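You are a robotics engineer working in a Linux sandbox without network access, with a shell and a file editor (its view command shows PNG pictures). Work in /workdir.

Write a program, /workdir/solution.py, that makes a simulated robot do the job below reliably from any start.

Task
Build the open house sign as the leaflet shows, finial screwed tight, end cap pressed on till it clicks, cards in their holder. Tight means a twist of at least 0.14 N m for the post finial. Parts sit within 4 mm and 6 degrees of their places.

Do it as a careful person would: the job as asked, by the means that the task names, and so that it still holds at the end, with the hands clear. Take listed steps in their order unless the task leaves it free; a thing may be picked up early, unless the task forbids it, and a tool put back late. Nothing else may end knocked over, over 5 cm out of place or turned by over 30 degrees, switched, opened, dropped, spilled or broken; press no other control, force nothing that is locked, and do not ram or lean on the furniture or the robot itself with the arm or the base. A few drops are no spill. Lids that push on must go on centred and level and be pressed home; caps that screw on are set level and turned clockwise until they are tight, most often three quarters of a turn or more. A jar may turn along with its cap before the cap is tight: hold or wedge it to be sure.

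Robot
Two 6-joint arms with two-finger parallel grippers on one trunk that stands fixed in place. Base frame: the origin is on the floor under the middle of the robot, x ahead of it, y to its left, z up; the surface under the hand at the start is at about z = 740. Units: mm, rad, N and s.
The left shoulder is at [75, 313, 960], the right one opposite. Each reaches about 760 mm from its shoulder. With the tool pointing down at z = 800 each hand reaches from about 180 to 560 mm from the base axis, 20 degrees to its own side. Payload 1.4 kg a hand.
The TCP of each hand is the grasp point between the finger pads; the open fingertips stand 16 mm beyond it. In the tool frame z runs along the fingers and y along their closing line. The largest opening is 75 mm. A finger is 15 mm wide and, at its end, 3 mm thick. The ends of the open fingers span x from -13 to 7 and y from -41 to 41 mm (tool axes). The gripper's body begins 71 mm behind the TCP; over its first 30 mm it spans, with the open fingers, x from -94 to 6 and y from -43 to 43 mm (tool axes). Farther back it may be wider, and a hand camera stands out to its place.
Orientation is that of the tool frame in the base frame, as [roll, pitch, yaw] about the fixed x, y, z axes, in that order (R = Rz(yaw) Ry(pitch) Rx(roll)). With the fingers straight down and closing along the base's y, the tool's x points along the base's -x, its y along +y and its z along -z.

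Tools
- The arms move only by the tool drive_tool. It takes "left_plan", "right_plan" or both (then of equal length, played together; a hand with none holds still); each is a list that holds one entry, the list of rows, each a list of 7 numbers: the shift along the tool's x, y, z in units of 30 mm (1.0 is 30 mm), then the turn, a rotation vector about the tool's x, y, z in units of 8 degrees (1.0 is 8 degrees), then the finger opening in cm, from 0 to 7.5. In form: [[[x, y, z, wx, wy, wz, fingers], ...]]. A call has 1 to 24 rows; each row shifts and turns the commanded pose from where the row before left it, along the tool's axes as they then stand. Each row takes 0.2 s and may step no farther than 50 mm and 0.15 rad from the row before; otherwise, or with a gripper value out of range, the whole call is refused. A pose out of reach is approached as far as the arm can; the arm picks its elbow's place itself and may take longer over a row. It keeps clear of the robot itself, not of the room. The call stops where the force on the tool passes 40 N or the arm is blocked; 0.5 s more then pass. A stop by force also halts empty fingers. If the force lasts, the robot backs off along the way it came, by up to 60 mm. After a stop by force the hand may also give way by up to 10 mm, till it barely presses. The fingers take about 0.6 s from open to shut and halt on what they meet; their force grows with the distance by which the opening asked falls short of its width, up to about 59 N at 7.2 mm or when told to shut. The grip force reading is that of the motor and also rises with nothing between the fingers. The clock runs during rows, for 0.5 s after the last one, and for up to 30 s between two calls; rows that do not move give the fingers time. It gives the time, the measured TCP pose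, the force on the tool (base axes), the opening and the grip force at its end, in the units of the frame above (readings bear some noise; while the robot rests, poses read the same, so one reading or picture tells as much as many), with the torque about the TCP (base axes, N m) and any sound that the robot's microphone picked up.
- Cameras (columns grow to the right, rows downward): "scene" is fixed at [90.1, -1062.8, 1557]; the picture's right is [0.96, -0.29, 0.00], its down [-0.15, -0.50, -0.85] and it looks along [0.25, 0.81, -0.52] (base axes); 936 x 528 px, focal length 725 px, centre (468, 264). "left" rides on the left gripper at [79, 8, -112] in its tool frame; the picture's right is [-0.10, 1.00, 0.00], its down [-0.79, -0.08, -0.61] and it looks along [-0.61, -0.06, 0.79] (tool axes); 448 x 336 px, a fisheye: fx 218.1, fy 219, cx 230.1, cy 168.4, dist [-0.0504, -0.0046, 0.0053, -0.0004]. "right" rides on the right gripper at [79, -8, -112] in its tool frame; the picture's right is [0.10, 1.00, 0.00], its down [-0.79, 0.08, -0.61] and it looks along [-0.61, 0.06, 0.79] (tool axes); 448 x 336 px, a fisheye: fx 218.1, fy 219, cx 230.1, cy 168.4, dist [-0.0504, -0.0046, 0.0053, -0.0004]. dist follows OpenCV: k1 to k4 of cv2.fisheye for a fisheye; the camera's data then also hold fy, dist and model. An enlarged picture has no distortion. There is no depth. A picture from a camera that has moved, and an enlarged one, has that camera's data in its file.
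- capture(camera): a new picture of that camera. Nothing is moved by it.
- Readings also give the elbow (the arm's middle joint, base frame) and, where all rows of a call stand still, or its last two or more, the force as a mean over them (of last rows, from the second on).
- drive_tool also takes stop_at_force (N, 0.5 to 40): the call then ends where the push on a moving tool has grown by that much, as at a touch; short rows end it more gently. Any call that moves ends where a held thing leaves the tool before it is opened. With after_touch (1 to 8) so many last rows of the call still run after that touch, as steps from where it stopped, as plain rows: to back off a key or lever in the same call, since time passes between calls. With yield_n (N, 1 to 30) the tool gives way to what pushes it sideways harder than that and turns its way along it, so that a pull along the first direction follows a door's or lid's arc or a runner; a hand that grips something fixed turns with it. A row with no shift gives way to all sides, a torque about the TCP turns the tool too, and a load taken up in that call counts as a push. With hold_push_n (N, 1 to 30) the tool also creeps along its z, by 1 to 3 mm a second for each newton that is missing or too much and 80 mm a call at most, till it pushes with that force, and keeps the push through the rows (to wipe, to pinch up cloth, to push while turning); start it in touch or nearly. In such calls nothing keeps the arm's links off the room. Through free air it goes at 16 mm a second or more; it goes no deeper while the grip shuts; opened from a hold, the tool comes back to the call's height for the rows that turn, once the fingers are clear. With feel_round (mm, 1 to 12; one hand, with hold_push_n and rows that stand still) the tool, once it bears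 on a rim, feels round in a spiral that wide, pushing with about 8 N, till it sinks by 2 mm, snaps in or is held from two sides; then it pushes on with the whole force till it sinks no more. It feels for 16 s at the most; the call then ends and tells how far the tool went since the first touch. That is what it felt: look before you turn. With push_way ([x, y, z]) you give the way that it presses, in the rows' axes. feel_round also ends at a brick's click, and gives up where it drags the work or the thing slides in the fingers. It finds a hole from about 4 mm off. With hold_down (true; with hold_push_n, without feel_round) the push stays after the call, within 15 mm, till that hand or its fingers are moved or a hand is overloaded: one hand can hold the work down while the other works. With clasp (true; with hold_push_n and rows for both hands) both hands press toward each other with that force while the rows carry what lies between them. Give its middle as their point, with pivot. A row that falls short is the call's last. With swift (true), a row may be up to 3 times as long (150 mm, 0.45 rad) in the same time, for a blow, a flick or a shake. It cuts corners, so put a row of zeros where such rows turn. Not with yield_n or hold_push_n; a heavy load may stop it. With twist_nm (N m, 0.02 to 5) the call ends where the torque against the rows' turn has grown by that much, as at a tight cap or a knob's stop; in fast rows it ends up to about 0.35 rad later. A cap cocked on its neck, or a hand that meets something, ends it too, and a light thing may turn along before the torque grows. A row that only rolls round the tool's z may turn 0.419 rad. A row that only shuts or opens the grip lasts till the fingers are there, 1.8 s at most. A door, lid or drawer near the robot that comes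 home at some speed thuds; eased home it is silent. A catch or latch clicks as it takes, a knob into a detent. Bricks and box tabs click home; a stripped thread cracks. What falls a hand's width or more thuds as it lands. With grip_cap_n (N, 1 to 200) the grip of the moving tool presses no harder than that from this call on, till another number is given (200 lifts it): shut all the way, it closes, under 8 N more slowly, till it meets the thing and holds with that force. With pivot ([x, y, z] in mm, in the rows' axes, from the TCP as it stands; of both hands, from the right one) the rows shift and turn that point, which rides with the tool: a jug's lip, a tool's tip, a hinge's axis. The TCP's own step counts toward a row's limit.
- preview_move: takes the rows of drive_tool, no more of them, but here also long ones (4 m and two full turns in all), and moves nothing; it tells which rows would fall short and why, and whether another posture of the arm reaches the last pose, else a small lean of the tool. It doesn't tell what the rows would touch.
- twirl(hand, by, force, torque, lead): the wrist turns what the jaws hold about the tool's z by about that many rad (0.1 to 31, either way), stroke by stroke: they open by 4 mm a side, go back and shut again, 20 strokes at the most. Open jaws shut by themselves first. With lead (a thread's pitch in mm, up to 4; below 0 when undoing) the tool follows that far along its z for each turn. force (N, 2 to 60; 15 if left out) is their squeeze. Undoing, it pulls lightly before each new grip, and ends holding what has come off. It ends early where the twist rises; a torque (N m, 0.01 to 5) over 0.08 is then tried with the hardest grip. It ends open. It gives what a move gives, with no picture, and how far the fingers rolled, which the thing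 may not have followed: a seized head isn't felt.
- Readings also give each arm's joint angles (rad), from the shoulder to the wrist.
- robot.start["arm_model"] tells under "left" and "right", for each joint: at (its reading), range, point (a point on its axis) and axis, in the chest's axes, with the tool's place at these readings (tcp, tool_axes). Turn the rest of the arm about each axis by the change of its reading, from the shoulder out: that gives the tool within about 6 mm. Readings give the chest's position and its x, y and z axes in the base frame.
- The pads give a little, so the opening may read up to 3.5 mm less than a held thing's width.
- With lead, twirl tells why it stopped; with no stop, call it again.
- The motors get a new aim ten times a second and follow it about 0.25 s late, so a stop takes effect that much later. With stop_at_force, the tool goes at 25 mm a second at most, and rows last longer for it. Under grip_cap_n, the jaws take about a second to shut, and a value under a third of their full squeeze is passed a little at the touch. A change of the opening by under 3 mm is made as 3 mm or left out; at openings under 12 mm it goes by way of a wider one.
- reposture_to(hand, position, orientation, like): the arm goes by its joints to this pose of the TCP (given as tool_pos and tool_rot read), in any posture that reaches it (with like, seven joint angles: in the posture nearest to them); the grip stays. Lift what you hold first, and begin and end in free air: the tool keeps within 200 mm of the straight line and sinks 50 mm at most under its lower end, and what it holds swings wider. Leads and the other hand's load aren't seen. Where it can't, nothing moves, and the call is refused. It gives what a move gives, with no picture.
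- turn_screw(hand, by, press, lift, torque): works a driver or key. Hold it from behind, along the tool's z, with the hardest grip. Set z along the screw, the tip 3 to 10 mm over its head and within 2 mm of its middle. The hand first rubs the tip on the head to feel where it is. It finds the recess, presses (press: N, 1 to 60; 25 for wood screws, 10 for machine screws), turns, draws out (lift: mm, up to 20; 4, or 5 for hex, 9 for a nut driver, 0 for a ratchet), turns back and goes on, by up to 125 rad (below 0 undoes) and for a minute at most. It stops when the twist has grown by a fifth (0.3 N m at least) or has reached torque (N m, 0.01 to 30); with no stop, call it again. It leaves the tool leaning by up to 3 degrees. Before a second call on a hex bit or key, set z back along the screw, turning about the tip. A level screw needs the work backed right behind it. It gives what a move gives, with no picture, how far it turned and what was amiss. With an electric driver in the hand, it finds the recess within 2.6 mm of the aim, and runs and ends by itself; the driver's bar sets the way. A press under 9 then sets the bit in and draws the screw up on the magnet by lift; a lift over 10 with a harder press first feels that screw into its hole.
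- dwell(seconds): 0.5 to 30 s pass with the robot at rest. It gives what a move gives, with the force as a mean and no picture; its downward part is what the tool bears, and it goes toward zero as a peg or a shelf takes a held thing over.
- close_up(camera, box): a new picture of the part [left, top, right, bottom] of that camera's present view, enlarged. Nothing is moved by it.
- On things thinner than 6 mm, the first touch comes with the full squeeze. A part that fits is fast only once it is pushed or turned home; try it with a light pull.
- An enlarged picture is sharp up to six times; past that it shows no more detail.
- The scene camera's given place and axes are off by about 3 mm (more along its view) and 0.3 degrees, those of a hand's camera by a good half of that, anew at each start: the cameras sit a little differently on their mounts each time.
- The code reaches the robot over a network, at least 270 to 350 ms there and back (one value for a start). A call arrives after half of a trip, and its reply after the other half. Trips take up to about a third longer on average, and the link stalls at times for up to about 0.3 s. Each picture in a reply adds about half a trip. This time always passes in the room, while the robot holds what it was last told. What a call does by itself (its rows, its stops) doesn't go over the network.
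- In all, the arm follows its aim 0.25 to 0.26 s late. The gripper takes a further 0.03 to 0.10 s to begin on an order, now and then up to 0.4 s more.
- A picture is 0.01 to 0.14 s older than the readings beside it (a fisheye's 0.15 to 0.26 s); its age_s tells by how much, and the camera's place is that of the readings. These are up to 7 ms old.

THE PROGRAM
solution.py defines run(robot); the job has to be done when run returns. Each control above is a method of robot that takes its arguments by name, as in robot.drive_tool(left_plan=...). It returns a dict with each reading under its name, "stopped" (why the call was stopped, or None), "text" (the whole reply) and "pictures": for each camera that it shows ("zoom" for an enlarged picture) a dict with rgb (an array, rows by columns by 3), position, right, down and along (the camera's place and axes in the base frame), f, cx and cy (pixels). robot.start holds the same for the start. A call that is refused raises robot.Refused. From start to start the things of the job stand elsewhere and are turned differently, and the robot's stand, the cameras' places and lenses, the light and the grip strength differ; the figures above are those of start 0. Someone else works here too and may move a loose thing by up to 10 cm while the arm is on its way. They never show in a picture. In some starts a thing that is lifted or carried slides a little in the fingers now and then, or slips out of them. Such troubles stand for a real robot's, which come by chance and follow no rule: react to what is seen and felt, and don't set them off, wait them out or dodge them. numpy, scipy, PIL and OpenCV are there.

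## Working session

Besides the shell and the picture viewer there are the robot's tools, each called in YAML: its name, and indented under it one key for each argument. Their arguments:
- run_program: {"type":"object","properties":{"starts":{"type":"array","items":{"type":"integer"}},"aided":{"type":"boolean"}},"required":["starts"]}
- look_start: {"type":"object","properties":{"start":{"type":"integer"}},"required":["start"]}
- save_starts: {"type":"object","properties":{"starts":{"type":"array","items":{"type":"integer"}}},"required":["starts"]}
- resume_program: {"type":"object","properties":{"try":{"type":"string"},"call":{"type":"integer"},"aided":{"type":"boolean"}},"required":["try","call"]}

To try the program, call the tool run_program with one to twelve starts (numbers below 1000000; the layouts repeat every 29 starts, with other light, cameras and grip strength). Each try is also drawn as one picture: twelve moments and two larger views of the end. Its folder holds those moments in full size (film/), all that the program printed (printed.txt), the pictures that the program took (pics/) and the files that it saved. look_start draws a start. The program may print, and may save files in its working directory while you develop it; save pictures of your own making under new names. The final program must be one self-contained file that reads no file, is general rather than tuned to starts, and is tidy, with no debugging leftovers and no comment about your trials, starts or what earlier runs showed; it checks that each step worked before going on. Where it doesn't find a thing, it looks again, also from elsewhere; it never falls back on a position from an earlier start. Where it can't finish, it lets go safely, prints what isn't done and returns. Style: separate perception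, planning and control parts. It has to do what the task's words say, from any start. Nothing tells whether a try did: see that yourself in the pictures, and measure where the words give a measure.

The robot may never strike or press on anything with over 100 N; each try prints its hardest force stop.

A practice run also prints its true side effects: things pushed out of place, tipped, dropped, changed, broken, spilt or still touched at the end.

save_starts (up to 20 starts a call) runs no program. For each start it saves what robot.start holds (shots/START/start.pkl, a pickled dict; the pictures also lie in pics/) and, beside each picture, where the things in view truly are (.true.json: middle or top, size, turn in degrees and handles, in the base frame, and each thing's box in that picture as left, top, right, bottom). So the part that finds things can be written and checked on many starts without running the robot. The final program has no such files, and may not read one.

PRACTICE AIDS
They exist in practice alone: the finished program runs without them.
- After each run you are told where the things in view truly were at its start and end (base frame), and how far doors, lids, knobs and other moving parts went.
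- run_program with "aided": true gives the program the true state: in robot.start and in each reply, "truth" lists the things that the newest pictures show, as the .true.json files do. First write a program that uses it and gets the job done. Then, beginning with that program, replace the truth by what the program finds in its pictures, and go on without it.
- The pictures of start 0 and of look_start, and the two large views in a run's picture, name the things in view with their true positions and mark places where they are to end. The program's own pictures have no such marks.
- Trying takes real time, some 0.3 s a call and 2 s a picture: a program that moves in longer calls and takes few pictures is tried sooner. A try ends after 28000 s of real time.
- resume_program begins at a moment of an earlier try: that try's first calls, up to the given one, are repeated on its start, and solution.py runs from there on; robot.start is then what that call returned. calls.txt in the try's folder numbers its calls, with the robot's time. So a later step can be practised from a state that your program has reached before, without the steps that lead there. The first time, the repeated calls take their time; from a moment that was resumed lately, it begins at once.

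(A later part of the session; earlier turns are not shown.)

```bash
cd /workdir && sed -n 520,860p src/70_job.py
```

```text
        self.check_marks(name, self.inspect([name], (None, glide.side, OTHER[glide.side])))

    def inspect(self, names, resting_hands=(*SIDES, "left")):
        """Looks for parts on the sign, from one viewpoint after another, and gives the last views.

        What isn't seen there has to be sought, unless it carries other parts.
        """
        self.allow_play()
        for side in resting_hands:
            middles = np.array([apply(self.belief[name], PARTS[name].shape.middle) for name in names])
            if side:
                self.watch(side, (middles[:, None] + 20 * (circle(5) + Z)).reshape(-1, 3), [self.belief[side]], Z)
            views = self.views_of(middles.mean(0), "left", np.clip(max(PARTS[name].shape.radius for name in names), 60, 110))
            self.check_sign(views)
            for name in names:
                if name != "finial" and self.off_seat(name)[0] > 5:
                    self.eyes.consider(views, name, PARTS[name].seat)
            slides = {name: np.abs(PARTS[name].way @ PARTS[name].seat[:3, :3]) * PARTS[name].travel / 12 for name in names}
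            names = [name for name in names if not self.eyes.follow(views, [name], [PLAY[name], spread(4 + slides[name], 3)])]
            trace("SIGN", {name: f"{self.off_seat(name)[0]:.1f}/{self.off_seat(name)[1]:.1f}" for name in slides}, sign_truth())
            if not names:
                break
        for name in names[::-1]:
            if name not in self.belief.parent.values():
                self.belief.hang(name, None)
                raise Trouble(f"the {name} isn't seen on the sign")
        return views

    def review(self, *more):
        """Looks at the parts that may have shifted, and at more; at all of them if something was heard to fall."""
        wanted, self.hands.thudded = STEPS if self.hands.thudded else SHIFTING + more, False
        for group in NEIGHBOURS:
            if names := [name for name in group if name in self.built and name in wanted]:
                self.inspect(names)

    def reseat(self, name):
        """Takes hold again of a part that is off its seat."""
        belief = self.belief
        self.reseats[name] += 1
        move = plan_regrasp(name, {side: arm for side, arm in belief.arms.items() if not belief.load(side)}, belief.poses())
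        trace("MOVE", name, "reseat", move.side, move.cost, *np.divide(self.off_seat(name), (1, 1, DEG)))
        if np.isfinite(move.cost):
            tools = move.part @ move.grasp.tools @ pose(np.outer((0, -APPROACH), Z))
            self.make_room(move.side, tools)
            self.watch(move.side, tools[0, :3, 3] + 30 * circle(5), tools, Z)
        self.come_up_to_sign(move)
        self.close_on(name, move.side, move.grasp)
        belief.reframe(name, belief[PARTS[name].host] @ PARTS[name].seat)
        glide = Glide(self.hands, move.side, name, functools.partial(self.on_way_in, name), PARTS[name].noses[-1])
        self.seat(name, glide, glide.hold)

    def press_on(self, name, glide, goal):
        """Presses a part on till it clicks, while the other hand holds the post and pushes back."""
        belief, hands, side, other = self.belief, self.hands, glide.side, OTHER[glide.side]
        glide.relax()
        self.hold_sign(plan_brace({other: belief.arms[other]}, belief.poses(), glide.point, glide.way))
        hands.grip(side, 0)
        at_ease = dict(hands.aim)
        bends = {side: glide.push(1), other: -hands.bends(other, belief[other][:3, 3]) @ glide.way}
        for force in (8, 16, *range(22, 70, 5)):
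            hands.drive({hand: at_ease[hand] + np.linspace(force - 4, force, 4)[:, None] * bends[hand] for hand in SIDES})
            trace("cap", force, glide.depth, glide.miss(glide.depth), [hands.reply[f"{hand}_contact_force"] for hand in SIDES])
            if hands.clicked or max(norm(hands.reply[f"{hand}_contact_force"]) for hand in SIDES) > 34:
                break
        hands.relax(*SIDES)
        self.allow_play()
        self.look_at_joint(name, glide, pressing=True)
        self.let_go(other)
        if not hands.clicked:
            raise Trouble(f"the {name} doesn't click")

    def set_on(self, name, glide, goal):
        """Sets a part down on the start of its thread."""
        self.push_home(name, glide, goal - THREAD)

    def tighten(self, name):
        """Turns a part clockwise, stroke by stroke, till it is down on its host and withstands the twist.

        It breaks off if something falls, or if the strokes shake the panel out of its place.
        """
        belief, hands, part = self.belief, self.hands, PARTS[name]
        move, stroke = plan_stroke(name, belief.arms, belief.poses())
        if not stroke:
            raise Trouble(f"no hand can turn the {name}")
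        side, angles = move.side, np.linspace(0, stroke, int(stroke / (7 * DEG)) + 2)
        trace("stroke", side, move.cost, stroke / DEG, move.grasp.tools[0][2])
        turns = (inv(belief[part.host] @ part.seat) @ move.part)[:3, :3] @ axis_turns(2, -angles)

        def height():
            return (belief.local[name] - part.seat)[2, 3]

        def tools():
            return belief[part.host] @ part.seat @ pose(height() * Z, turns) @ move.grasp.tools[0]

        def track():
            """The joints for a stroke that keeps the post leaning as it does, so that it won't fall back when let go."""
            lean = belief["base"][:3, 0]
            give = belief.arms[side].compliance(hands.joints_for(side, tools()), belief[name][:3, 3]) @ lean
            return hands.joints_for(side, shifted(tools(), np.linspace(0.4, 1, len(angles))[:, None] * (0.7 * lean + 0.6 * give)))

        def look():
            self.allow_play()
            belief.loosen(name, spread((0, 0, 0.5), 0))
            self.check_sign(self.views_of(belief[name][:3, 3], side) + self.eyes.close_ups("panel", belief["panel"], 1))
            trace("height", height(), [f"{self.off_seat(each)[0]:.1f}" for each in SHIFTING if each in self.built], sign_truth())

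        self.park(OTHER[side])
        self.watch(side, belief[name][:3, 3] + 25 * circle(5), [*tools()[::4], *tools()[::4] @ pose(-APPROACH * Z)], Z)
        self.come_up(name, move, look)
        for order in (1, -1):  # an idle stroke shows how the arm errs along it
            hands.go(side, track()[::order])
            look()
        withstood, panel_sat, hands.thudded = 0, self.sits("panel"), False
        for count in range(1, int(MOST_TURNS * 2 * np.pi / stroke)):
            nearly_down = height() < 1.3 * PITCH
            squeeze, pace, twist = (19, 0.3, TWIST) if nearly_down else (14, 1, 3 * TWIST)
            hands.grip(side, 0, squeeze)
            q = track()
            stop = hands.drive({side: q[1:] + hands.lead(side, np.diff(q, axis=0))}, pace, twist_nm=twist)
            reached = norm(q - belief.q[side]).argmin()
            withstood = withstood + 1 if nearly_down and "torque" in stop and angles[reached] < 35 * DEG else 0
            trace("turn", count, angles[reached] / DEG, withstood, stop[25:60])
            self.tight = withstood == 3
            if self.tight:
                return self.let_go(side)
            hands.grip(side, move.gap)
            hands.go(side, q[reached::-1])
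            belief.local[name] = shifted(belief.local[name], -PITCH * angles[reached] / (2 * np.pi) * Z * (not nearly_down))
            if count % 3 == 0:
                look()
                if hands.thudded or panel_sat and not withstood and abs(self.off_seat("panel")[0]) > 3:
                    return self.let_go(side)
        raise Trouble(f"the {name} doesn't get tight")

    # ---- the course of the job

    def routes(self, name, slack=0.0):
        return Routes(name, self.belief.arms, self.belief.poses(), slack=slack)

    def grasp_in(self, side):
        return Grasps(inv(self.belief.load(side)[1])[None], np.array([self.belief.gap[side] + 1]), np.zeros(1))

    def plan_move(self, name, routes_with, may_sidestep=True):
        """The next move along routes, if need be with narrower margins, or one that makes a rash take surer."""
        side = self.belief.parent[name]
        for slack in (0.0, 2.0):
            routes = routes_with(slack)
            move = routes.next_move(side, self.grasp_in(side)) if side else routes.first_move()
            if np.isfinite(move.cost):
                break
        if side and np.isinf(move.cost):
            move = routes.any_set_down(side, self.grasp_in(side))
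        elif not side and move.risk > RASH:
            move = routes.eased(move, self.built if may_sidestep else ())
        trace("MOVE", name, move.kind, side or move.side, move.cost, move.risk, slack or "", "staging" * isinstance(routes, Staging))
        return move

    def make_move(self, name, move):
        if not np.isfinite(move.cost):
            raise Trouble(f"no way is found to bring the {name} to its place")
        if side := self.belief.parent[name]:
            {"place": self.place, "hand over": self.hand_over, "set down": self.set_down}[move.kind](name, side, move)
        else:
            {"take": self.take, "shove": self.shove, "sidestep": self.sidestep}[move.kind](name, move)
        checkpoint(self, name + " " + move.kind)

    def free_hands_for(self, name):
        for side in SIDES:
            if self.belief.load(side) and self.belief.parent[name] != side:
                self.lay_down(side)

    def install(self, name):
        """Does one step of the leaflet."""
        for _ in range(MOVES):
            if not self.is_engaged(name) and name in self.belief.parent.values():
                raise Trouble(f"the {name} is out of its seat, with other parts on it")
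            if self.belief.parent[name] not in SIDES:
                self.belief.hang(name, PARTS[name].host if self.is_engaged(name) else None)
            if self.is_engaged(name) and name not in self.belief.parent.values():
                self.belief.reframe(name, self.belief[PARTS[name].host] @ PARTS[name].seat)
            if self.sits(name):
                break
            if self.is_engaged(name):
                self.reseat(name)
            else:
                self.free_hands_for(name)
                self.make_move(name, self.plan_move(name, functools.partial(self.routes, name)))
        else:
            raise Trouble(f"the {name} doesn't get to its place")
        trace("PLACED", name, *np.divide(self.off_seat(name), (1, 1, DEG)))
        if name == "finial":
            self.tighten(name)
        if name not in ("arm", "panel", "holder"):
            self.review(*{"finial": ("peg", "finial"), "cards": STEPS}.get(name, ()))
        checkpoint(self, name + " installed")

    def stage(self, name, base, may_sidestep=True):
        """Moves a part to a better spot if the sign would shut it in, or the base run into it on its way to a pose."""
        def later(slack):
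            poses = self.belief.poses()
            return Routes(name, self.belief.arms, foreseen(poses, base, name), surroundings(poses, name), slack)

        def staging(slack):
            return Staging(later(slack), self.belief.poses())

        for _ in range(MOVES):
            may_stay = not self.belief.parent[name] and name not in in_way_of_base(self.belief.poses(), base, self.built)
            wait = later(0).first_move() if may_stay else Move("take", np.inf)
            if wait.cost < 18 or wait.risk < RASH and wait.cost < staging(0).first_move().cost + 4:
                return
            self.free_hands_for(name)
            move = self.plan_move(name, staging, may_sidestep)
            if np.isinf(move.cost) or move.kind == "take" and move.cost + 4 > wait.cost and self.base_home is None:
                return
            self.make_move(name, move)
            if move.kind == "set down":
                return

    def come_clear(self):
        """Gets both hands into free air, the empty one first."""
        for side in sorted(SIDES, key=lambda each: bool(self.belief.load(each))):
            load = self.belief.load(side)
            if load and self.has_lost(load[0], side):
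                self.belief.forget(load[0])
            elif not load and self.belief.gap[side] > self.hands.opening[side] + 3:
                self.let_go(side)
            self.retreat(side)

    def attempt(self, action, name, *arguments):
        """Does something with a part, after a mishap first looking round. True if nothing has gone wrong."""
        try:
            if self.upset or not {"base", name} <= {*self.belief.local}:
                self.come_clear()
                if missing := {"base", name} & {*self.survey([name])}:
                    raise Trouble(f"the {missing.pop()} isn't found")
                if (side := self.belief.parent[name]) in SIDES:
                    with contextlib.suppress(Trouble):
                        self.look_at_held(name, side)
            self.upset = False
            action(name, *arguments)
        except Trouble as trouble:
            trace("TROUBLE", trouble)
            trace("WHERE", *[f.name for f in traceback.extract_tb(trouble.__traceback__)][1:])
            checkpoint(self, "trouble")
            print(f"At the {name}: {trouble}.")
            self.upset = True
            if self.last_goal:
                self.belief.arms[self.last_goal[0]].shunned.append(self.last_goal[1])
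        else:
            for arm in self.belief.arms.values():
                arm.shunned.clear()
        self.last_goal = None
        return not self.upset

    def complete(self, name):
        """Does a step, and puts right what comes undone of the earlier ones meanwhile. True if the step is done."""
        attempts = {**dict.fromkeys(STEPS[:STEPS.index(name)], 3), name: ATTEMPTS}
        while undone := [each for each, left in attempts.items() if left and not self.is_done(each)]:
            attempts[undone[0]] -= 1
            if not self.attempt(self.install, undone[0]):
                with contextlib.suppress(Trouble):
                    self.come_clear()
                    self.review(undone[0])
                    holding = self.belief.parent.get(undone[0])
                    if holding in SIDES and PARTS[undone[0]].steady and attempts[undone[0]] % 2:
                        self.lay_down(holding)
        return self.is_done(name)

    def bring_near(self, name, goal):
        for _ in range(2):
            if not alike(goal, self.belief[name], 6, 1.8) and not is_handy(self.belief.arms, self.belief.poses()):
                self.slide_base(goal)

    def restore_base(self):
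        for _ in range(3):
            if self.base_home is not None:
                self.attempt(self.slide_back, "base")

    def clear_the_way(self, base):
        for name in STEPS[2:]:
            if PARTS[name].steady and name in self.belief.local:
                any(self.attempt(self.stage, name, base) for _ in range(3))
        self.restore_base()

    def begin(self):
        """Takes the hands out of the way and finds the parts."""
        with contextlib.suppress(Trouble):
            for side in SIDES:
                self.hands.renew_aim(side)
            for side in SIDES:
                self.park(side)
            self.survey(SOUGHT, 3)
        trace("SURVEYED", [n + off_truth(n, T)[3:] for n, T in self.belief.poses().items()])
        checkpoint(self, "surveyed")

    def build(self):
        """Goes through the leaflet's steps in their order, till one can't be done."""
        if not any(self.attempt(lambda name: None, "base") for _ in range(3)):
            return
        base = plan_base(self.belief.arms, self.belief.poses())
        stays = alike(base, self.belief["base"], 0.1, 0.1)
        trace("BASE", difference(base, self.belief["base"])[[0, 1, 5]] / (1, 1, DEG))
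        for name in STEPS:
            if name not in DEV.get("todo", STEPS) or self.is_done(name): continue
            if name in ("post", "arm", "peg"):
                self.clear_the_way(self.belief["base"] if stays else base)
            if name == "peg":
                any(self.attempt(self.bring_near, "base", base) for _ in range(2))
            done = self.complete(name)
            self.restore_base()
            if not (done and self.complete(name)):
                return

    def stand_down(self):
        """Lays down whatever is still held, and takes the hands away."""
        with contextlib.suppress(Trouble):
            self.come_clear()
        for side in sorted(SIDES, key=lambda each: bool(self.belief.load(each))):
            with contextlib.suppress(Trouble):
                if self.belief.load(side):
                    self.lay_down(side)
            with contextlib.suppress(Trouble):
                self.travel(side, PARKED[side])


def run(robot):
    worker = Worker(robot)
    worker.begin()
    worker.build()
    worker.stand_down()
    undone = [name for name in STEPS if not worker.is_done(name)]
    print(f"Not done: {', '.join(undone)}." if undone else "The sign is built.")
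```

```bash
cd /workdir && sed -n 1,330p src/55_grasp.py
```

```text
# ======================================================================================
# Planning: grasps, and the way of a part from where it lies to its seat
# ======================================================================================

APPROACH = 40.0   # the hand comes up to a grasp, and leaves it, along its fingers from this far
LIFT = 25.0       # a part is lifted off, and set down from, this high
STANDOFF = 15.0   # a part is lined up this far before its first touch
RUN_UP = 8.0      # and a shoving fingertip this far
OPEN_TO_TAKE, OPEN_TO_LEAVE = 14.0, 9.0
RASH = 24.0       # a take of higher risk may well leave the part worse off


@dataclass
class Grasps:
    """Tool poses in a part's frame, each with the part's width between the fingers and a cost."""

    tools: np.ndarray
    widths: np.ndarray
    costs: np.ndarray

    def __getitem__(self, which):
        which = np.atleast_1d(which)
        return Grasps(self.tools[which], self.widths[which], self.costs[which])

    def __len__(self):
        return len(self.tools)

    def repeated(self, turns):
        return Grasps((turns[:, None] @ self.tools).reshape(-1, 4, 4), np.tile(self.widths, len(turns)),
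                      np.tile(self.costs, len(turns)))

    def choice(self, more_costs, count):
        """Indices of up to so many cheap and unlike grasps."""
        costs, chosen = self.costs + more_costs, []
        while len(chosen) < count and np.isfinite(costs).any():
            chosen.append(costs.argmin())
            unlike = (self.tools - self.tools[chosen[-1]]) / (0.4, 0.4, 0.4, 25)
            costs = costs + 2 * np.exp(-(unlike ** 2).sum((1, 2)))
            costs[chosen[-1]] = np.inf
        return np.array(chosen, int)


@dataclass
class Move:
    """What is to be done next for a part: 'take', 'shove', 'sidestep', 'place', 'hand over' or 'set down'."""

    kind: str
    cost: float
    part: np.ndarray = None  # the part's pose; of a sidestep, the base's
    side: str = None         # the hand that takes it
    grasp: Grasps = None
    gap: float = None
    risk: float = np.inf     # of a take: its own share of the cost
    tool: np.ndarray = None  # of a shove: the tool's pose at the first touch, and its step from there
    step: np.ndarray = None
    held: str = None         # of a hold on the sign: the part that is held


@functools.cache
def grasps_of(name):
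    part, rows = PARTS[name], []
    space = Space([(part.shape, pose())])
    for middle, line, width, cost in part.pinches:
        across = np.cross(line, Y if line[0] else X)
        for side, depth in itertools.product((1, -1), (0, 5, 9)):
            along = rot(np.arange(0, 360, 10)[:, None] * DEG * line) @ across
            axes = np.stack(np.broadcast_arrays(np.cross(side * line, along), side * line, along), -1)
            tools = pose(middle - depth * along, axes)
            rows += [(tool, width, cost + (depth / 8) ** 2 + 3 * np.exp(-clear))
                     for tool, clear in zip(tools, space.of_hand(tools, width + OPEN_TO_TAKE)) if clear > 0]
    return Grasps(*map(np.array, zip(*rows)))


def reach_cost(room):
    return np.where(room > 0, 6 * np.exp(-np.abs(room) / 0.1), np.inf)


def sweep_costs(arm, space, widths, stations, slack=0.0):
    """The costs of passing stations, each (array of tool poses, opening beyond the width); inf if barred."""
    shape = stations[0][0].shape[:-2]
    widths = np.broadcast_to(widths, shape).ravel()
    alive, room, clear, last = np.arange(len(widths)), np.inf, AMPLE, None
    for tools, extra in stations:
        tools = tools.reshape(-1, 4, 4)[alive]
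        q, room_here = arm.solve(tools)
        room = np.minimum(room, room_here) * (1 if last is None else np.abs(q - last).max(1) < 1.2)
        clear = np.where(room > 0, clear, -1.0)
        for width in np.unique(widths[alive]):
            which = (clear > 0) & (widths[alive] == width)
            clear[which] = np.minimum(clear[which], space.of_hand(tools[which], min(width + extra, WIDEST)) + slack)
        clear[clear > 0] = np.minimum(clear[clear > 0], space.of_limbs(arm.frames(q[clear > 0])) + slack)
        alive, room, last, clear = (values[clear > 0] for values in (alive, room, q, clear))
    costs = np.full(len(widths), np.inf)
    swaying = np.min([space.of_hand(tools.reshape(-1, 4, 4)[alive], 20, 0.17) for tools, _ in stations[::3]], 0)
    costs[alive] = reach_cost(room) + 4 * np.exp(-clear / 2) + 0.25 * np.maximum(-swaying, 0)
    if arm.shunned:
        q = arm.solve(stations[0][0].reshape(-1, 4, 4)[alive])[0]
        costs[alive] += 3 * np.exp(-(norm(q[:, None] - arm.shunned) / 0.45) ** 2).sum(1) ** 2
    return costs.reshape(shape)


def strain_costs(arm, tools, way):
    """Grows with the levers at which a push along a way acts on the soft wrist joints."""
    frames = arm.frames(arm.solve(tools)[0])
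    levers = [dot(np.cross((tools - frames[j])[..., :3, 3], way), frames[j][..., :3, arm.AXES[j]]) for j in (3, 4, 5)]
    return norm(np.stack(levers, -1)) / 20


def wedge_costs(arm, tools, point, way):
    """Grows with the sideways force that the arm's bending makes of a drag at a point; it may jam a sliding part."""
    force = np.linalg.inv(arm.compliance(arm.solve(tools)[0], point) + 0.15 * np.eye(3)) @ way
    return 6 * (norm(np.cross(force, way)) / (force @ way)) ** 2


def plan_hold(name, arms, scenes, more_costs, slack=0.0):
    """The grasp of a part on the sign that suits all scenes (poses of things); more_costs rates grasps for an arm."""
    grasps = grasps_of(name).repeated(PARTS[name].turns[:None if PARTS[name].round else 1])
    moves = [Move("take", np.inf, held=name)]
    for side, arm in arms.items():
        costs = more_costs(arm, grasps)
        for poses in scenes:
            stations = [(poses[name] @ grasps.tools @ pose(-step * Z), OPEN_TO_TAKE) for step in (0, APPROACH / 2, APPROACH)]
            costs = costs + sweep_costs(arm, Space(surroundings(poses, name)), grasps.widths, stations, slack)
        k = costs.argmin()
        moves.append(Move("take", costs[k], scenes[0][name], side, grasps[k], grasps.widths[k] + OPEN_TO_TAKE, held=name))
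    return cheapest(moves)


def plan_brace(arms, poses, point, way):
    """The grasp of the post that best takes up a push."""
    def strain(arm, grasps):
        tools = poses["post"] @ grasps.tools
        return strain_costs(arm, tools, way) + norm(np.cross(tools[:, :3, 3] - point, way)) / 12

    moves = {slack: plan_hold("post", arms, [poses], strain, slack) for slack in (0, 2, 4)}
    return moves[min(moves, key=lambda slack: moves[slack].cost + 3 * slack)]


def plan_regrasp(name, arms, poses):
    """The grasp by which a part that is near its seat is best brought home."""
    def strain(arm, grasps):
        return grasps.costs + (name == "cap") * strain_costs(arm, poses[name] @ grasps.tools, way)

    host = poses[PARTS[name].host]
    way = host[:3, :3] @ PARTS[name].way
    home = shifted(poses[name], way * (way @ (host @ PARTS[name].seat - poses[name])[:3, 3]))
    return plan_hold(name, arms, [poses, {**poses, name: home}], strain, slack=1.5)


def plan_stroke(name, arms, poses):
    """The grasp from which a hand can turn an upright round part farthest clockwise, and that angle."""
    grasps, step, best = grasps_of(name), 10 * DEG, (Move("take", np.inf), 0.0)
    grasps = grasps[grasps.costs < 1.5]
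    parts = poses[name] @ pose(axes=axis_turns(2, -step * np.arange(36)))
    tools = parts[:, None] @ grasps.tools
    for side, arm in arms.items():
        stations = [(tools @ pose(-back * Z), OPEN_TO_TAKE) for back in (0, APPROACH)]
        costs, q = sweep_costs(arm, Space(surroundings(poses, name)), grasps.widths, stations), arm.solve(tools)[0]
        costs[np.abs(q - np.roll(q, 1, 0)).max(-1) > 0.4] = np.inf
        for count in range(1, 16):
            costs = np.maximum(costs, np.roll(costs, -1, 0))
            total = costs + 2 * grasps.costs + 40 / count
            at, k = np.unravel_index(total.argmin(), total.shape)
            if total[at, k] < best[0].cost:
                best = Move("take", total[at, k], parts[at], side, grasps[k], grasps.widths[k] + OPEN_TO_TAKE), count * step
    return best


class Routes:
    """The ways by which the hands can bring one part to its seat, among things at given poses."""

    CHANGE_COST = 6.0
    TRIED = 40

    def __init__(self, name, arms, poses, crowd=(), slack=0.0):
        """The part is not set down among the crowd; slack is taken off the usual margins."""
        self.name, self.part, self.arms, self.poses, self.slack = name, PARTS[name], arms, poses, slack
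        self.space = Space(surroundings(poses, name))
        self.neighbours = Space([thing for thing in (*surroundings(poses, name), *crowd) if thing is not TABLE])
        self.onward = functools.cache(self.onward)
        self.depots = functools.cache(self.depots)

    def among(self, poses):
        """The like routes, with things at other poses."""
        return Routes(self.name, self.arms, poses, slack=self.slack)

    def inland(self, spots):
        """How far spots are from the table's open edges."""
        x, y, _ = apply(inv(self.poses["bench"]), spots).T
        return np.minimum(TABLE_FRONT + y, TABLE_END - np.abs(x))

    def taking(self, side, grasps, parts, slack=0.0):
        """The costs (poses by grasps) of taking the part from, or setting it down at, given poses."""
        tools = parts[..., None, :, :] @ grasps.tools
        stations = [(tools, OPEN_TO_TAKE), (tools @ pose(-APPROACH * Z), OPEN_TO_TAKE), (shifted(tools, LIFT * Z), 0)]
        return sweep_costs(self.arms[side], self.space, grasps.widths, stations, self.slack + slack)

    def shuts_freely(self, tool, grasp, extra):
        """Whether fingers that are open by an extra width meet nothing as they shut, nor the part as it turns between them."""
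        gaps = np.minimum(grasp.widths[0] + np.arange(0, extra, 15), WIDEST)
        return (self.neighbours.clearance(tool @ inv(grasp.tools), part_skin(self.name))[0] > -2
                and all(self.space.of_hand(tool[None], gap)[0] > -self.slack - 1 for gap in gaps))

    def takes(self, side, skewed):
        """For each grasp, the best move that takes the part from where it is.

        In a skewed grasp the fingers come askew, and the part turns into line as they shut. Only at a
        thin wall may they lean far.
        """
        grasps, at = grasps_of(self.name), self.poses[self.name]
        middle = apply(at, self.part.shape.middle)
        outward = np.cross(unit((middle - self.arms[side].origin) * (1, 1, 0)), Z)
        in_rack = apply(at, self.part.shape.vertices)[:, 2].min() > TABLE_TOP + 2.5
        skews = [(0, 0)]
        if skewed and (in_rack or self.part.round):
            skews += [(0, 4)] if in_rack else [(0, 8), (0, 16)]
        elif skewed:
            skews = [*itertools.product((0, -15, 15, -30, 30, -42, 42), (0, 8))]
            skews += [(0, lean) for lean in range(20, 46, 3)] * (self.name == "holder")
        moves, whole = [Move("take", np.inf)] * len(grasps), Space(surroundings(self.poses))
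        for yaw, lean in skews:
            parts = turned(turned(at, yaw * DEG * Z, middle), lean * DEG * outward, middle) @ self.part.turns
            tools = parts[:, None] @ grasps.tools
            pivot = (0, 0, lean / 4 if lean < 20 else 12, 1)
            tools[..., :3, 3] += (((at @ self.part.turns)[:, None] @ grasps.tools - tools) @ pivot)[..., :3]
            extra = OPEN_TO_TAKE + abs(yaw) + (lean if lean < 20 else 6)
            stations = [(tools, extra), (tools @ pose(-APPROACH * Z), extra), (shifted(tools, LIFT * Z), extra)]
            space = whole if yaw or lean >= 20 else self.space
            costs = sweep_costs(self.arms[side], space, grasps.widths, stations, self.slack) + abs(yaw) / 6 + lean / 3
            costs[:, np.where(grasps.widths > 6, lean >= 20, yaw != 0 or lean == 8)] = np.inf
            for turn, k in np.argwhere(np.isfinite(costs)) if yaw else ():
                if costs[turn, k] < moves[k].cost and not self.shuts_freely(tools[turn, k], grasps[k], extra):
                    costs[turn, k] = np.inf
            for k, turn in enumerate(costs.argmin(0)):
                if costs[turn, k] < moves[k].cost:
                    moves[k] = Move("take", costs[turn, k], tools[turn, k] @ inv(grasps.tools[k]), side, grasps[k],
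                                    min(grasps.widths[k] + extra, WIDEST))
        return moves

    def places(self, side, grasps, slack=0.0):
        host = self.poses[self.part.host]
        back = -host[:3, :3] @ self.part.way
        seats = host @ self.part.seat @ self.part.turns
        tools = shifted(seats, self.part.spare * back)[:, None] @ grasps.tools
        way_in = np.linspace(self.part.travel + STANDOFF - self.part.spare, 0, 2 + int(self.part.travel / 40))
        stations = [(shifted(tools, step * back), 0) for step in way_in]
        stations += [(tools @ pose(-step * Z), OPEN_TO_LEAVE) for step in (0, APPROACH / 3, APPROACH)]
        costs = sweep_costs(self.arms[side], self.space, grasps.widths, stations, self.slack + slack)
        nose, eyes = apply(seats[0], self.part.noses[0]), (tools @ (*CAMERA_SPOT, 1))[..., :3]
        if back[2] > 0.9:  # the hand's own camera should look down into the mouth
            costs += 8 * np.maximum(0.35 - unit(eyes - nose)[..., 2], 0)
            costs += 6 * is_hidden(nose + (self.part.travel + 8) * back, eyes, surroundings(self.poses, self.name))
        if self.name == "cap":
            costs += strain_costs(self.arms[side], tools, back)
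        if self.name == "panel":
            costs += wedge_costs(self.arms[side], tools, nose, back)
        return [Move("place", costs[turn, k], seats[turn]) for k, turn in enumerate(costs.argmin(0))]

    def hand_overs(self, side, grasps, changes):
        other = OTHER[side]
        takers = self.onward(other, changes)
        takers = takers[takers.choice(0, self.TRIED)]
        random = np.random.default_rng(0)
        parts = pose(random.uniform((330, -90, 900), (440, 90, 1080), (900, 3)),
                     Rotation.random(900, random).as_matrix()) @ pose(-self.part.shape.middle)
        parts = parts[self.space.clearance(parts, part_skin(self.name)) >= AMPLE]
        risks = 8 * np.exp(-self.inland(apply(parts, [self.part.shape.middle])[:, 0]) / 45)

        def meeting_costs(hand, held):
            tools = parts[:, None] @ held.tools
            stations = [(tools @ pose(-step * Z), 2 * OPEN_TO_TAKE) for step in (0, APPROACH)]
            return sweep_costs(self.arms[hand], self.space, held.widths, stations, -15)

        giving, taking, moves = meeting_costs(side, grasps), meeting_costs(other, takers) + takers.costs, []
        for k, tool in enumerate(grasps.tools):
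            giver = Space(hand_bodies(tool, grasps.widths[k]) + hand_bodies(tool, grasps.widths[k] + OPEN_TO_TAKE)[:2])
            clear = np.full(len(takers), AMPLE)
            for width, extra in itertools.product(np.unique(takers.widths), (0, OPEN_TO_TAKE)):
                which = takers.widths == width
                clear[which] = np.minimum(clear[which], giver.of_hand(takers.tools[which], min(width + extra, WIDEST)))
            costs = (giving[:, k] + risks)[:, None] + taking + np.where(clear > 2, 6 * np.exp(-np.abs(clear) / 5), np.inf)
            moves.append(self.first_free_meeting(side, grasps[k], takers, parts, costs, len(grasps) == 1))
        return moves

    def first_free_meeting(self, side, grasp, takers, parts, costs, at_hand):
        """The cheapest of the meetings (poses by takers) at which the two arms keep clear of each other.

        If the meeting is at hand, the taker's whole way to it is looked for.
        """
        giver, taker = self.arms[side], self.arms[OTHER[side]]
        for at in np.argsort(costs.min(1, initial=np.inf))[:16 if at_hand else 6]:
            if not np.isfinite(costs[at]).any():
                break
            k = costs[at].argmin()
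            bodies = giver.bodies(giver.solve(parts[at] @ grasp.tools[0])[0], grasp.widths[0])
            q = taker.solve(parts[at] @ takers.tools[k] @ pose(np.outer((0, -APPROACH), Z)))[0]
            if min(*Space(bodies).of_limbs(taker.frames(q)), *Space(bodies[:len(LIMBS)]).of_arm(taker, q, WIDEST)) > 12:
                things = bodies + surroundings({**self.poses, self.name: parts[at]})
                if not at_hand or find_path(taker, Space(things), WIDEST, None, PARKED[OTHER[side]], q[1], 2):
                    return Move("hand over", costs[at, k] + self.CHANGE_COST, parts[at], OTHER[side], takers[k],
                                min(takers.widths[k] + OPEN_TO_TAKE, WIDEST))
        return Move("hand over", np.inf)

    def free_poses(self, lying):
        """Slides and turns of a pose to the roomiest spots of the table, and the room there."""
        spots = np.array([(x, y, 0) for x in range(260, 570, 25) for y in range(-300, 301, 25)])
        spots = spots[self.inland(spots) > 85]
        parts = pose(spots[:, None], rot(np.arange(0, 360, 20)[:, None] * DEG * Z)) @ lying
        clear = self.neighbours.clearance(parts.reshape(-1, 4, 4), part_skin(self.name), 20.0).reshape(parts.shape[:2])
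        merit, chosen = np.median(clear, 1) - 0.06 * norm(spots - (340, 0, 0)), []
        for _ in range(6):
            chosen.append(merit.argmax())
            merit[norm(spots - spots[chosen[-1]]) < 70] = -np.inf
        return parts[chosen][clear[chosen] > 0], clear[chosen][clear[chosen] > 0]

    def forms(self, grasps, rest):
        """Those equal forms of grasps that keep the hand off the table at a resting part, and the grasp of each."""
        forms = grasps.repeated(self.part.turns[:1 if abs(rest[2, 2]) > 0.99 else None])
        free = np.flatnonzero(Space([TABLE]).of_hand(resting(self.name, rest) @ forms.tools, 40) > -self.slack - 2)
        return forms[free], free % len(grasps)

    def depots(self, way, changes):
        """Free poses on the table in one of the part's rests, each with the cost of getting from there to the seat."""
        rest = self.part.rests[way]
        parts, clear = self.free_poses(resting(self.name, rest))
        costs = np.full(len(parts), np.inf)
        for side in SIDES:
            takers = self.forms(self.onward(side, changes), rest)[0]
            takers = takers[Space([TABLE]).of_hand(resting(self.name, rest) @ takers.tools, 40) > 0.5]
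            takers = takers[takers.choice(0, self.TRIED)]
```

```bash
cd /workdir && sed -n 330,570p src/55_grasp.py
```

```text
            takers = takers[takers.choice(0, self.TRIED)]
            costs = np.minimum(costs, (self.taking(side, takers, parts) + takers.costs).min(1, initial=np.inf))
        costs += self.part.steady[way] + 2 - 2 * clear / AMPLE
        return parts[np.isfinite(costs)], costs[np.isfinite(costs)]

    def set_downs_at(self, side, grasps, rest, parts, onward, slack):
        (forms, owners), moves = self.forms(grasps, rest), [Move("set down", np.inf)] * len(grasps)
        costs = self.taking(side, forms, parts, slack).T + onward + self.CHANGE_COST
        for tool, k, row in zip(forms.tools, owners, costs):
            if row.min(initial=np.inf) < moves[k].cost:
                moves[k] = Move("set down", row.min(), parts[row.argmin()] @ tool @ inv(grasps.tools[k]))
        return moves

    def set_downs(self, side, grasps, changes, slack=0.0):
        options = [self.set_downs_at(side, grasps, self.part.rests[way], *self.depots(way, changes), slack)
                   for way in range(len(self.part.steady))]
        return [cheapest(moves) for moves in zip(*options)]

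    def any_set_down(self, side, grasp):
        """A move that lays the part anywhere on the table, if need be with the fingers straight down."""
        for rest in (*self.part.rests[not self.part.steady:], INVERTED @ grasp.tools[0, :3, :3].T):
            move = self.set_downs_at(side, grasp, rest, self.free_poses(resting(self.name, rest))[0], 0, 2.0)[0]
            if np.isfinite(move.cost):
                break
        return move

    def from_hand(self, side, grasps, changes, slack=0.0):
        """For each grasp, the best next move, with at most so many changes of grasp to come."""
        options = [self.places(side, grasps, slack)]
        if changes and len(grasps) and not self.part.round:
            options.append(self.hand_overs(side, grasps, changes - 1))
        if changes and len(grasps) and self.part.steady:
            options.append(self.set_downs(side, grasps, changes - 1, slack))
        return [cheapest(moves) for moves in zip(*options)]

    def onward(self, side, changes):
        """The grasps from which a hand gets the part to its seat, with their whole costs."""
        grasps = grasps_of(self.name)
        if changes:
            grasps = grasps[grasps.choice(0, 2 * self.TRIED)]
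        costs = grasps.costs + [move.cost for move in self.from_hand(side, grasps, changes)]
        return Grasps(grasps.tools, grasps.widths, costs)[np.isfinite(costs)]

    def best_take(self, sequel, skewed, count=None):
        """The best move that takes the part up; sequel gives the moves that would follow grasps."""
        grasps, moves = grasps_of(self.name), [Move("take", np.inf)]
        for side in SIDES:
            takes = self.takes(side, skewed)
            costs = np.array([move.cost for move in takes])
            chosen, risks = grasps.choice(costs, count) if count else np.flatnonzero(np.isfinite(costs)), costs + grasps.costs
            if len(chosen):
                moves += [replace(takes[k], cost=risks[k] + then.cost, risk=risks[k])
                          for k, then in zip(chosen, sequel(side, grasps[chosen]))]
        return cheapest(moves)

    def pushed(self, spot, step):
        """Where the part comes to lie when a fingertip shoves one spot of it by a step."""
        at, gyration = self.poses[self.name], 0.62 * self.part.shape.radius
        for k in range(10):
            middle = apply(at, self.part.shape.middle)
            lever = np.cross(Z, spot + k * step / 10 - middle) / gyration
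            slide = np.linalg.solve(np.eye(3) + np.outer(lever, lever), step / 10)
            at = shifted(turned(at, lever @ slide / gyration * Z, middle), slide)
        return at

    def shoves(self):
        """Moves by which shut fingers may shove the lying part along, low down on its sides."""
        at, whole = self.poses[self.name], Space(surroundings(self.poses))
        points = apply(at, self.part.shape.vertices)
        ahead = unit(min(at[:3, :3].T, key=lambda axis: abs(axis[2])) * (1, 1, 0))
        for quarter, share, length in itertools.product(range(4), (0.12, 0.5, 0.88), (20, 40)):
            way = rot(quarter * np.pi / 2 * Z) @ ahead
            axes = np.c_[way, np.cross(way, Z), -Z]
            low, high = (points @ axes).min(0), (points @ axes).max(0)
            spot = axes @ (low[0], low[1] + share * (high[1] - low[1]), high[2] - min(6, (high[2] - low[2]) / 2))
            leans = np.array([axes @ rot(yaw * DEG * Z) @ rot(lean * DEG * Y) @ rot(roll * DEG * Z) for yaw in range(-150, 181, 30)
                              for lean in (0, 20, 35, 50) for roll in (0, 90, -90)])
            tips = corners((-5, -3, FINGERTIP), (6, 3, FINGERTIP)) @ np.swapaxes(leans, 1, 2) @ axes
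            tools = pose(spot - np.c_[tips[..., 0].max(1), tips[..., 1].mean(1), tips[..., 2].max(1)] @ axes.T, leans)
            starts = shifted(tools, -RUN_UP * way)
            for side, arm in self.arms.items():
                costs = (sweep_costs(arm, whole, 0, [(starts, 0), (shifted(starts, APPROACH * Z), 0)])
                         + sweep_costs(arm, self.space, 0, [(starts, 0), (shifted(tools, length * way), 0)]))
                if np.isfinite(costs).any():
                    yield Move("shove", costs.min(), self.pushed(spot, length * way), side, tool=tools[costs.argmin()], step=length * way)

    def least_risk(self):
        """The risk of the surest take, whatever is to follow."""
        return min(move.cost + cost for side in SIDES for move, cost in zip(self.takes(side, True), grasps_of(self.name).costs))

    def best_shove(self):
        """The shove after which the part is best taken; failing that, the one that brings a far part nearest."""
        def stretch(side, at):
            return norm((apply(at, self.part.shape.middle) - self.arms[side].origin)[:2])

        moves = [Move("shove", np.inf)]
        for move in self.shoves():
            if self.neighbours.clearance(move.part[None], part_skin(self.name))[0] > 2:
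                then = self.among({**self.poses, self.name: move.part})
                far, gain = stretch(move.side, move.part), stretch(move.side, self.poses[self.name]) - stretch(move.side, move.part)
                onward = min(then.least_risk(), 80 - gain if far > 480 and gain > 10 else np.inf)
                moves.append(replace(move, cost=3 + move.cost / 3 + onward))
        return cheapest(moves)

    def best_sidestep(self, riding):
        """A slide of the base, for a while, after which the sign no longer bars the routes.

        Loose parts that lie in the base's way are to be put aside first.
        """
        poses, options = self.poses, []
        sunk = shifted(poses[self.name], -8 * Z)[None]
        on_base = Space([(PARTS["base"].shape, poses["base"])]).clearance(sunk, part_skin(self.name))[0] < -3
        for step in (*50 * circle(12), *90 * circle(16), *120 * circle(24)) if not on_base else ():
            goal = shifted(poses["base"], step)
            met = in_way_of_base(poses, goal, riding)
            if self.inland(goal[:3, 3]) > 160 and all(PARTS[name].host and PARTS[name].steady and name != self.name for name in met):
                short = slid(poses, shifted(goal, -6 * unit(step)), riding)
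                then = self.among({name: at for name, at in short.items() if name not in met})
                options.append((then.least_risk() + 2 + norm(step) / 40 + 2 * len(met), goal, then))
        for cost, goal, then in sorted(options, key=lambda option: option[0])[:4]:
            if np.isfinite(cost) and np.isfinite(then.first_move().cost + plan_slide(self.arms, poses, goal, riding).cost):
                return Move("sidestep", cost, goal)
        return Move("sidestep", np.inf)

    def eased(self, take, riding):
        """A take, or rather a move that leads to a surer one. The riding parts, if any, may be slid."""
        move = cheapest([self.best_shove(), *([self.best_sidestep(riding)] if riding else [])])
        return move if move.cost < take.risk else take

    def first_move(self):
        best = Move("take", np.inf)
        for changes, skewed, enough in ((0, False, 7), (0, True, 10), (1, False, 15), (1, True, 22), (2, True, 0)):
            take = self.best_take(functools.partial(self.from_hand, changes=changes), skewed, changes and self.TRIED)
            best = cheapest([best, take])
            if best.cost < enough:
                break
        return best

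    def next_move(self, side, grasp):
        best = Move("place", np.inf)
        for changes in range(3):
            best = cheapest([best, *self.from_hand(side, grasp, changes, slack=2.0)])
            if best.cost < 8 + 14 * changes:
                break
        return best


def cheapest(moves):
    return min(moves, key=lambda move: move.cost)


# ======================================================================================
# Planning: looking ahead to later steps
# ======================================================================================

STEPS = ("post", "arm", "peg", "panel", "cap", "rider", "finial", "holder", "cards")


class Staging(Routes):
    """The ways to bring a part to a spot from which later routes lead on."""

    def __init__(self, later, poses):
        super().__init__(later.name, later.arms, poses, slack=later.slack)
        self.later, self.depots = later, later.depots

    def among(self, poses):
        return Staging(self.later, poses)

    def from_hand(self, side, grasps, changes, slack=0.0):
        return self.set_downs(side, grasps, changes // 2, slack)

    def first_move(self):
        return self.best_take(functools.partial(self.from_hand, changes=0), True, self.TRIED)


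def slid(poses, goal, riding):
    """Where things will be once the base has been slid to a goal with the parts that ride on it."""
    return {**poses, **{name: goal @ inv(poses["base"]) @ poses[name] for name in ("base", *riding)}}


def foreseen(poses, base, name):
    """Where things will be when a part's turn comes, with the base at a given pose."""
    poses = {**poses, "base": base}
    for earlier in STEPS[:STEPS.index(name)]:
        poses[earlier] = poses[PARTS[earlier].host] @ PARTS[earlier].seat
    return poses


def in_way_of_base(poses, goal, riding=STEPS[:2]):
    """The things that the base would meet on its way to a goal, once some parts ride on it."""
    track = np.array([between(poses["base"], goal, share) for share in (0, 0.5, 1)])
    gaps = {name: Space([(PARTS[name].shape, at)]).clearance(track, part_skin("base")) for name, at in poses.items()}
    return {name for name, gap in gaps.items() if gap.min() < min(10, gap[0] - 1)} - {"base", *riding}


def seat_costs(arms, poses, base):
    """The costs of reaching those seats that are hard to reach, with the base at a given pose."""
    fixtures = {name: at for name, at in poses.items() if not PARTS[name].host}
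    routes = (Routes(name, arms, foreseen(fixtures, base, name)) for name in ("peg", "panel", "rider", "holder", "cards"))
    return np.array([min(each.onward(side, 0).costs.min(initial=40) for side in SIDES) for each in routes])


def is_handy(arms, poses):
    return seat_costs(arms, poses, poses["base"]).max() < 9.5


def plan_base(arms, poses):
    """A pose of the base, close to where it is, at which the hands reach all the later seats."""
    def option(pull, yaw):
        for aside in (0, -12, 12):
            goal = nudged(poses["base"], np.r_[-pull, aside, 0, 0, 0, yaw * DEG])
            met = in_way_of_base(poses, goal)
            if all(PARTS[name].host and name not in RACK_SLOTS for name in met):
                return goal, seat_costs(arms, poses, goal).sum() + 5 * len(met) + pull / 20 + abs(yaw) / 6
        return None, 200

    if is_handy(arms, poses):
        return poses["base"]
    goals, costs = zip(*(option(pull, yaw) for pull in (0, 21, 42) for yaw in range(-18, 22, 3)))
    costs = ndimage.convolve1d(np.reshape(costs, (3, -1)), (0.2, 0.6, 0.2), mode="nearest")
    return goals[costs.argmin()] if costs.min() < min(seat_costs(arms, poses, poses["base"]).sum(), 120) else poses["base"]


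def plan_slide(arms, poses, goal, riding):
    """The grasp by which the base is best slid to a goal.

    It is a low one. Pushed toward the edge near its post the sign tips easily, unless the fingers shut along the push.
    """
    def tipping(arm, grasps):
        tools = poses[name] @ grasps.tools
        pushing = max(way @ poses["base"][:3, 1], 0) * (1 - np.abs(tools[:, :3, 1] @ poses["base"][:3, 1]))
        return grasps.costs if name == "base" else grasps.tools[:, 2, 3] / 10 * (1 + 1.5 * pushing)

    name, way = "post" if "post" in riding else "base", unit((goal - poses["base"])[:3, 3])
    return plan_hold(name, arms, [poses, slid(poses, goal, riding)], tipping)
```

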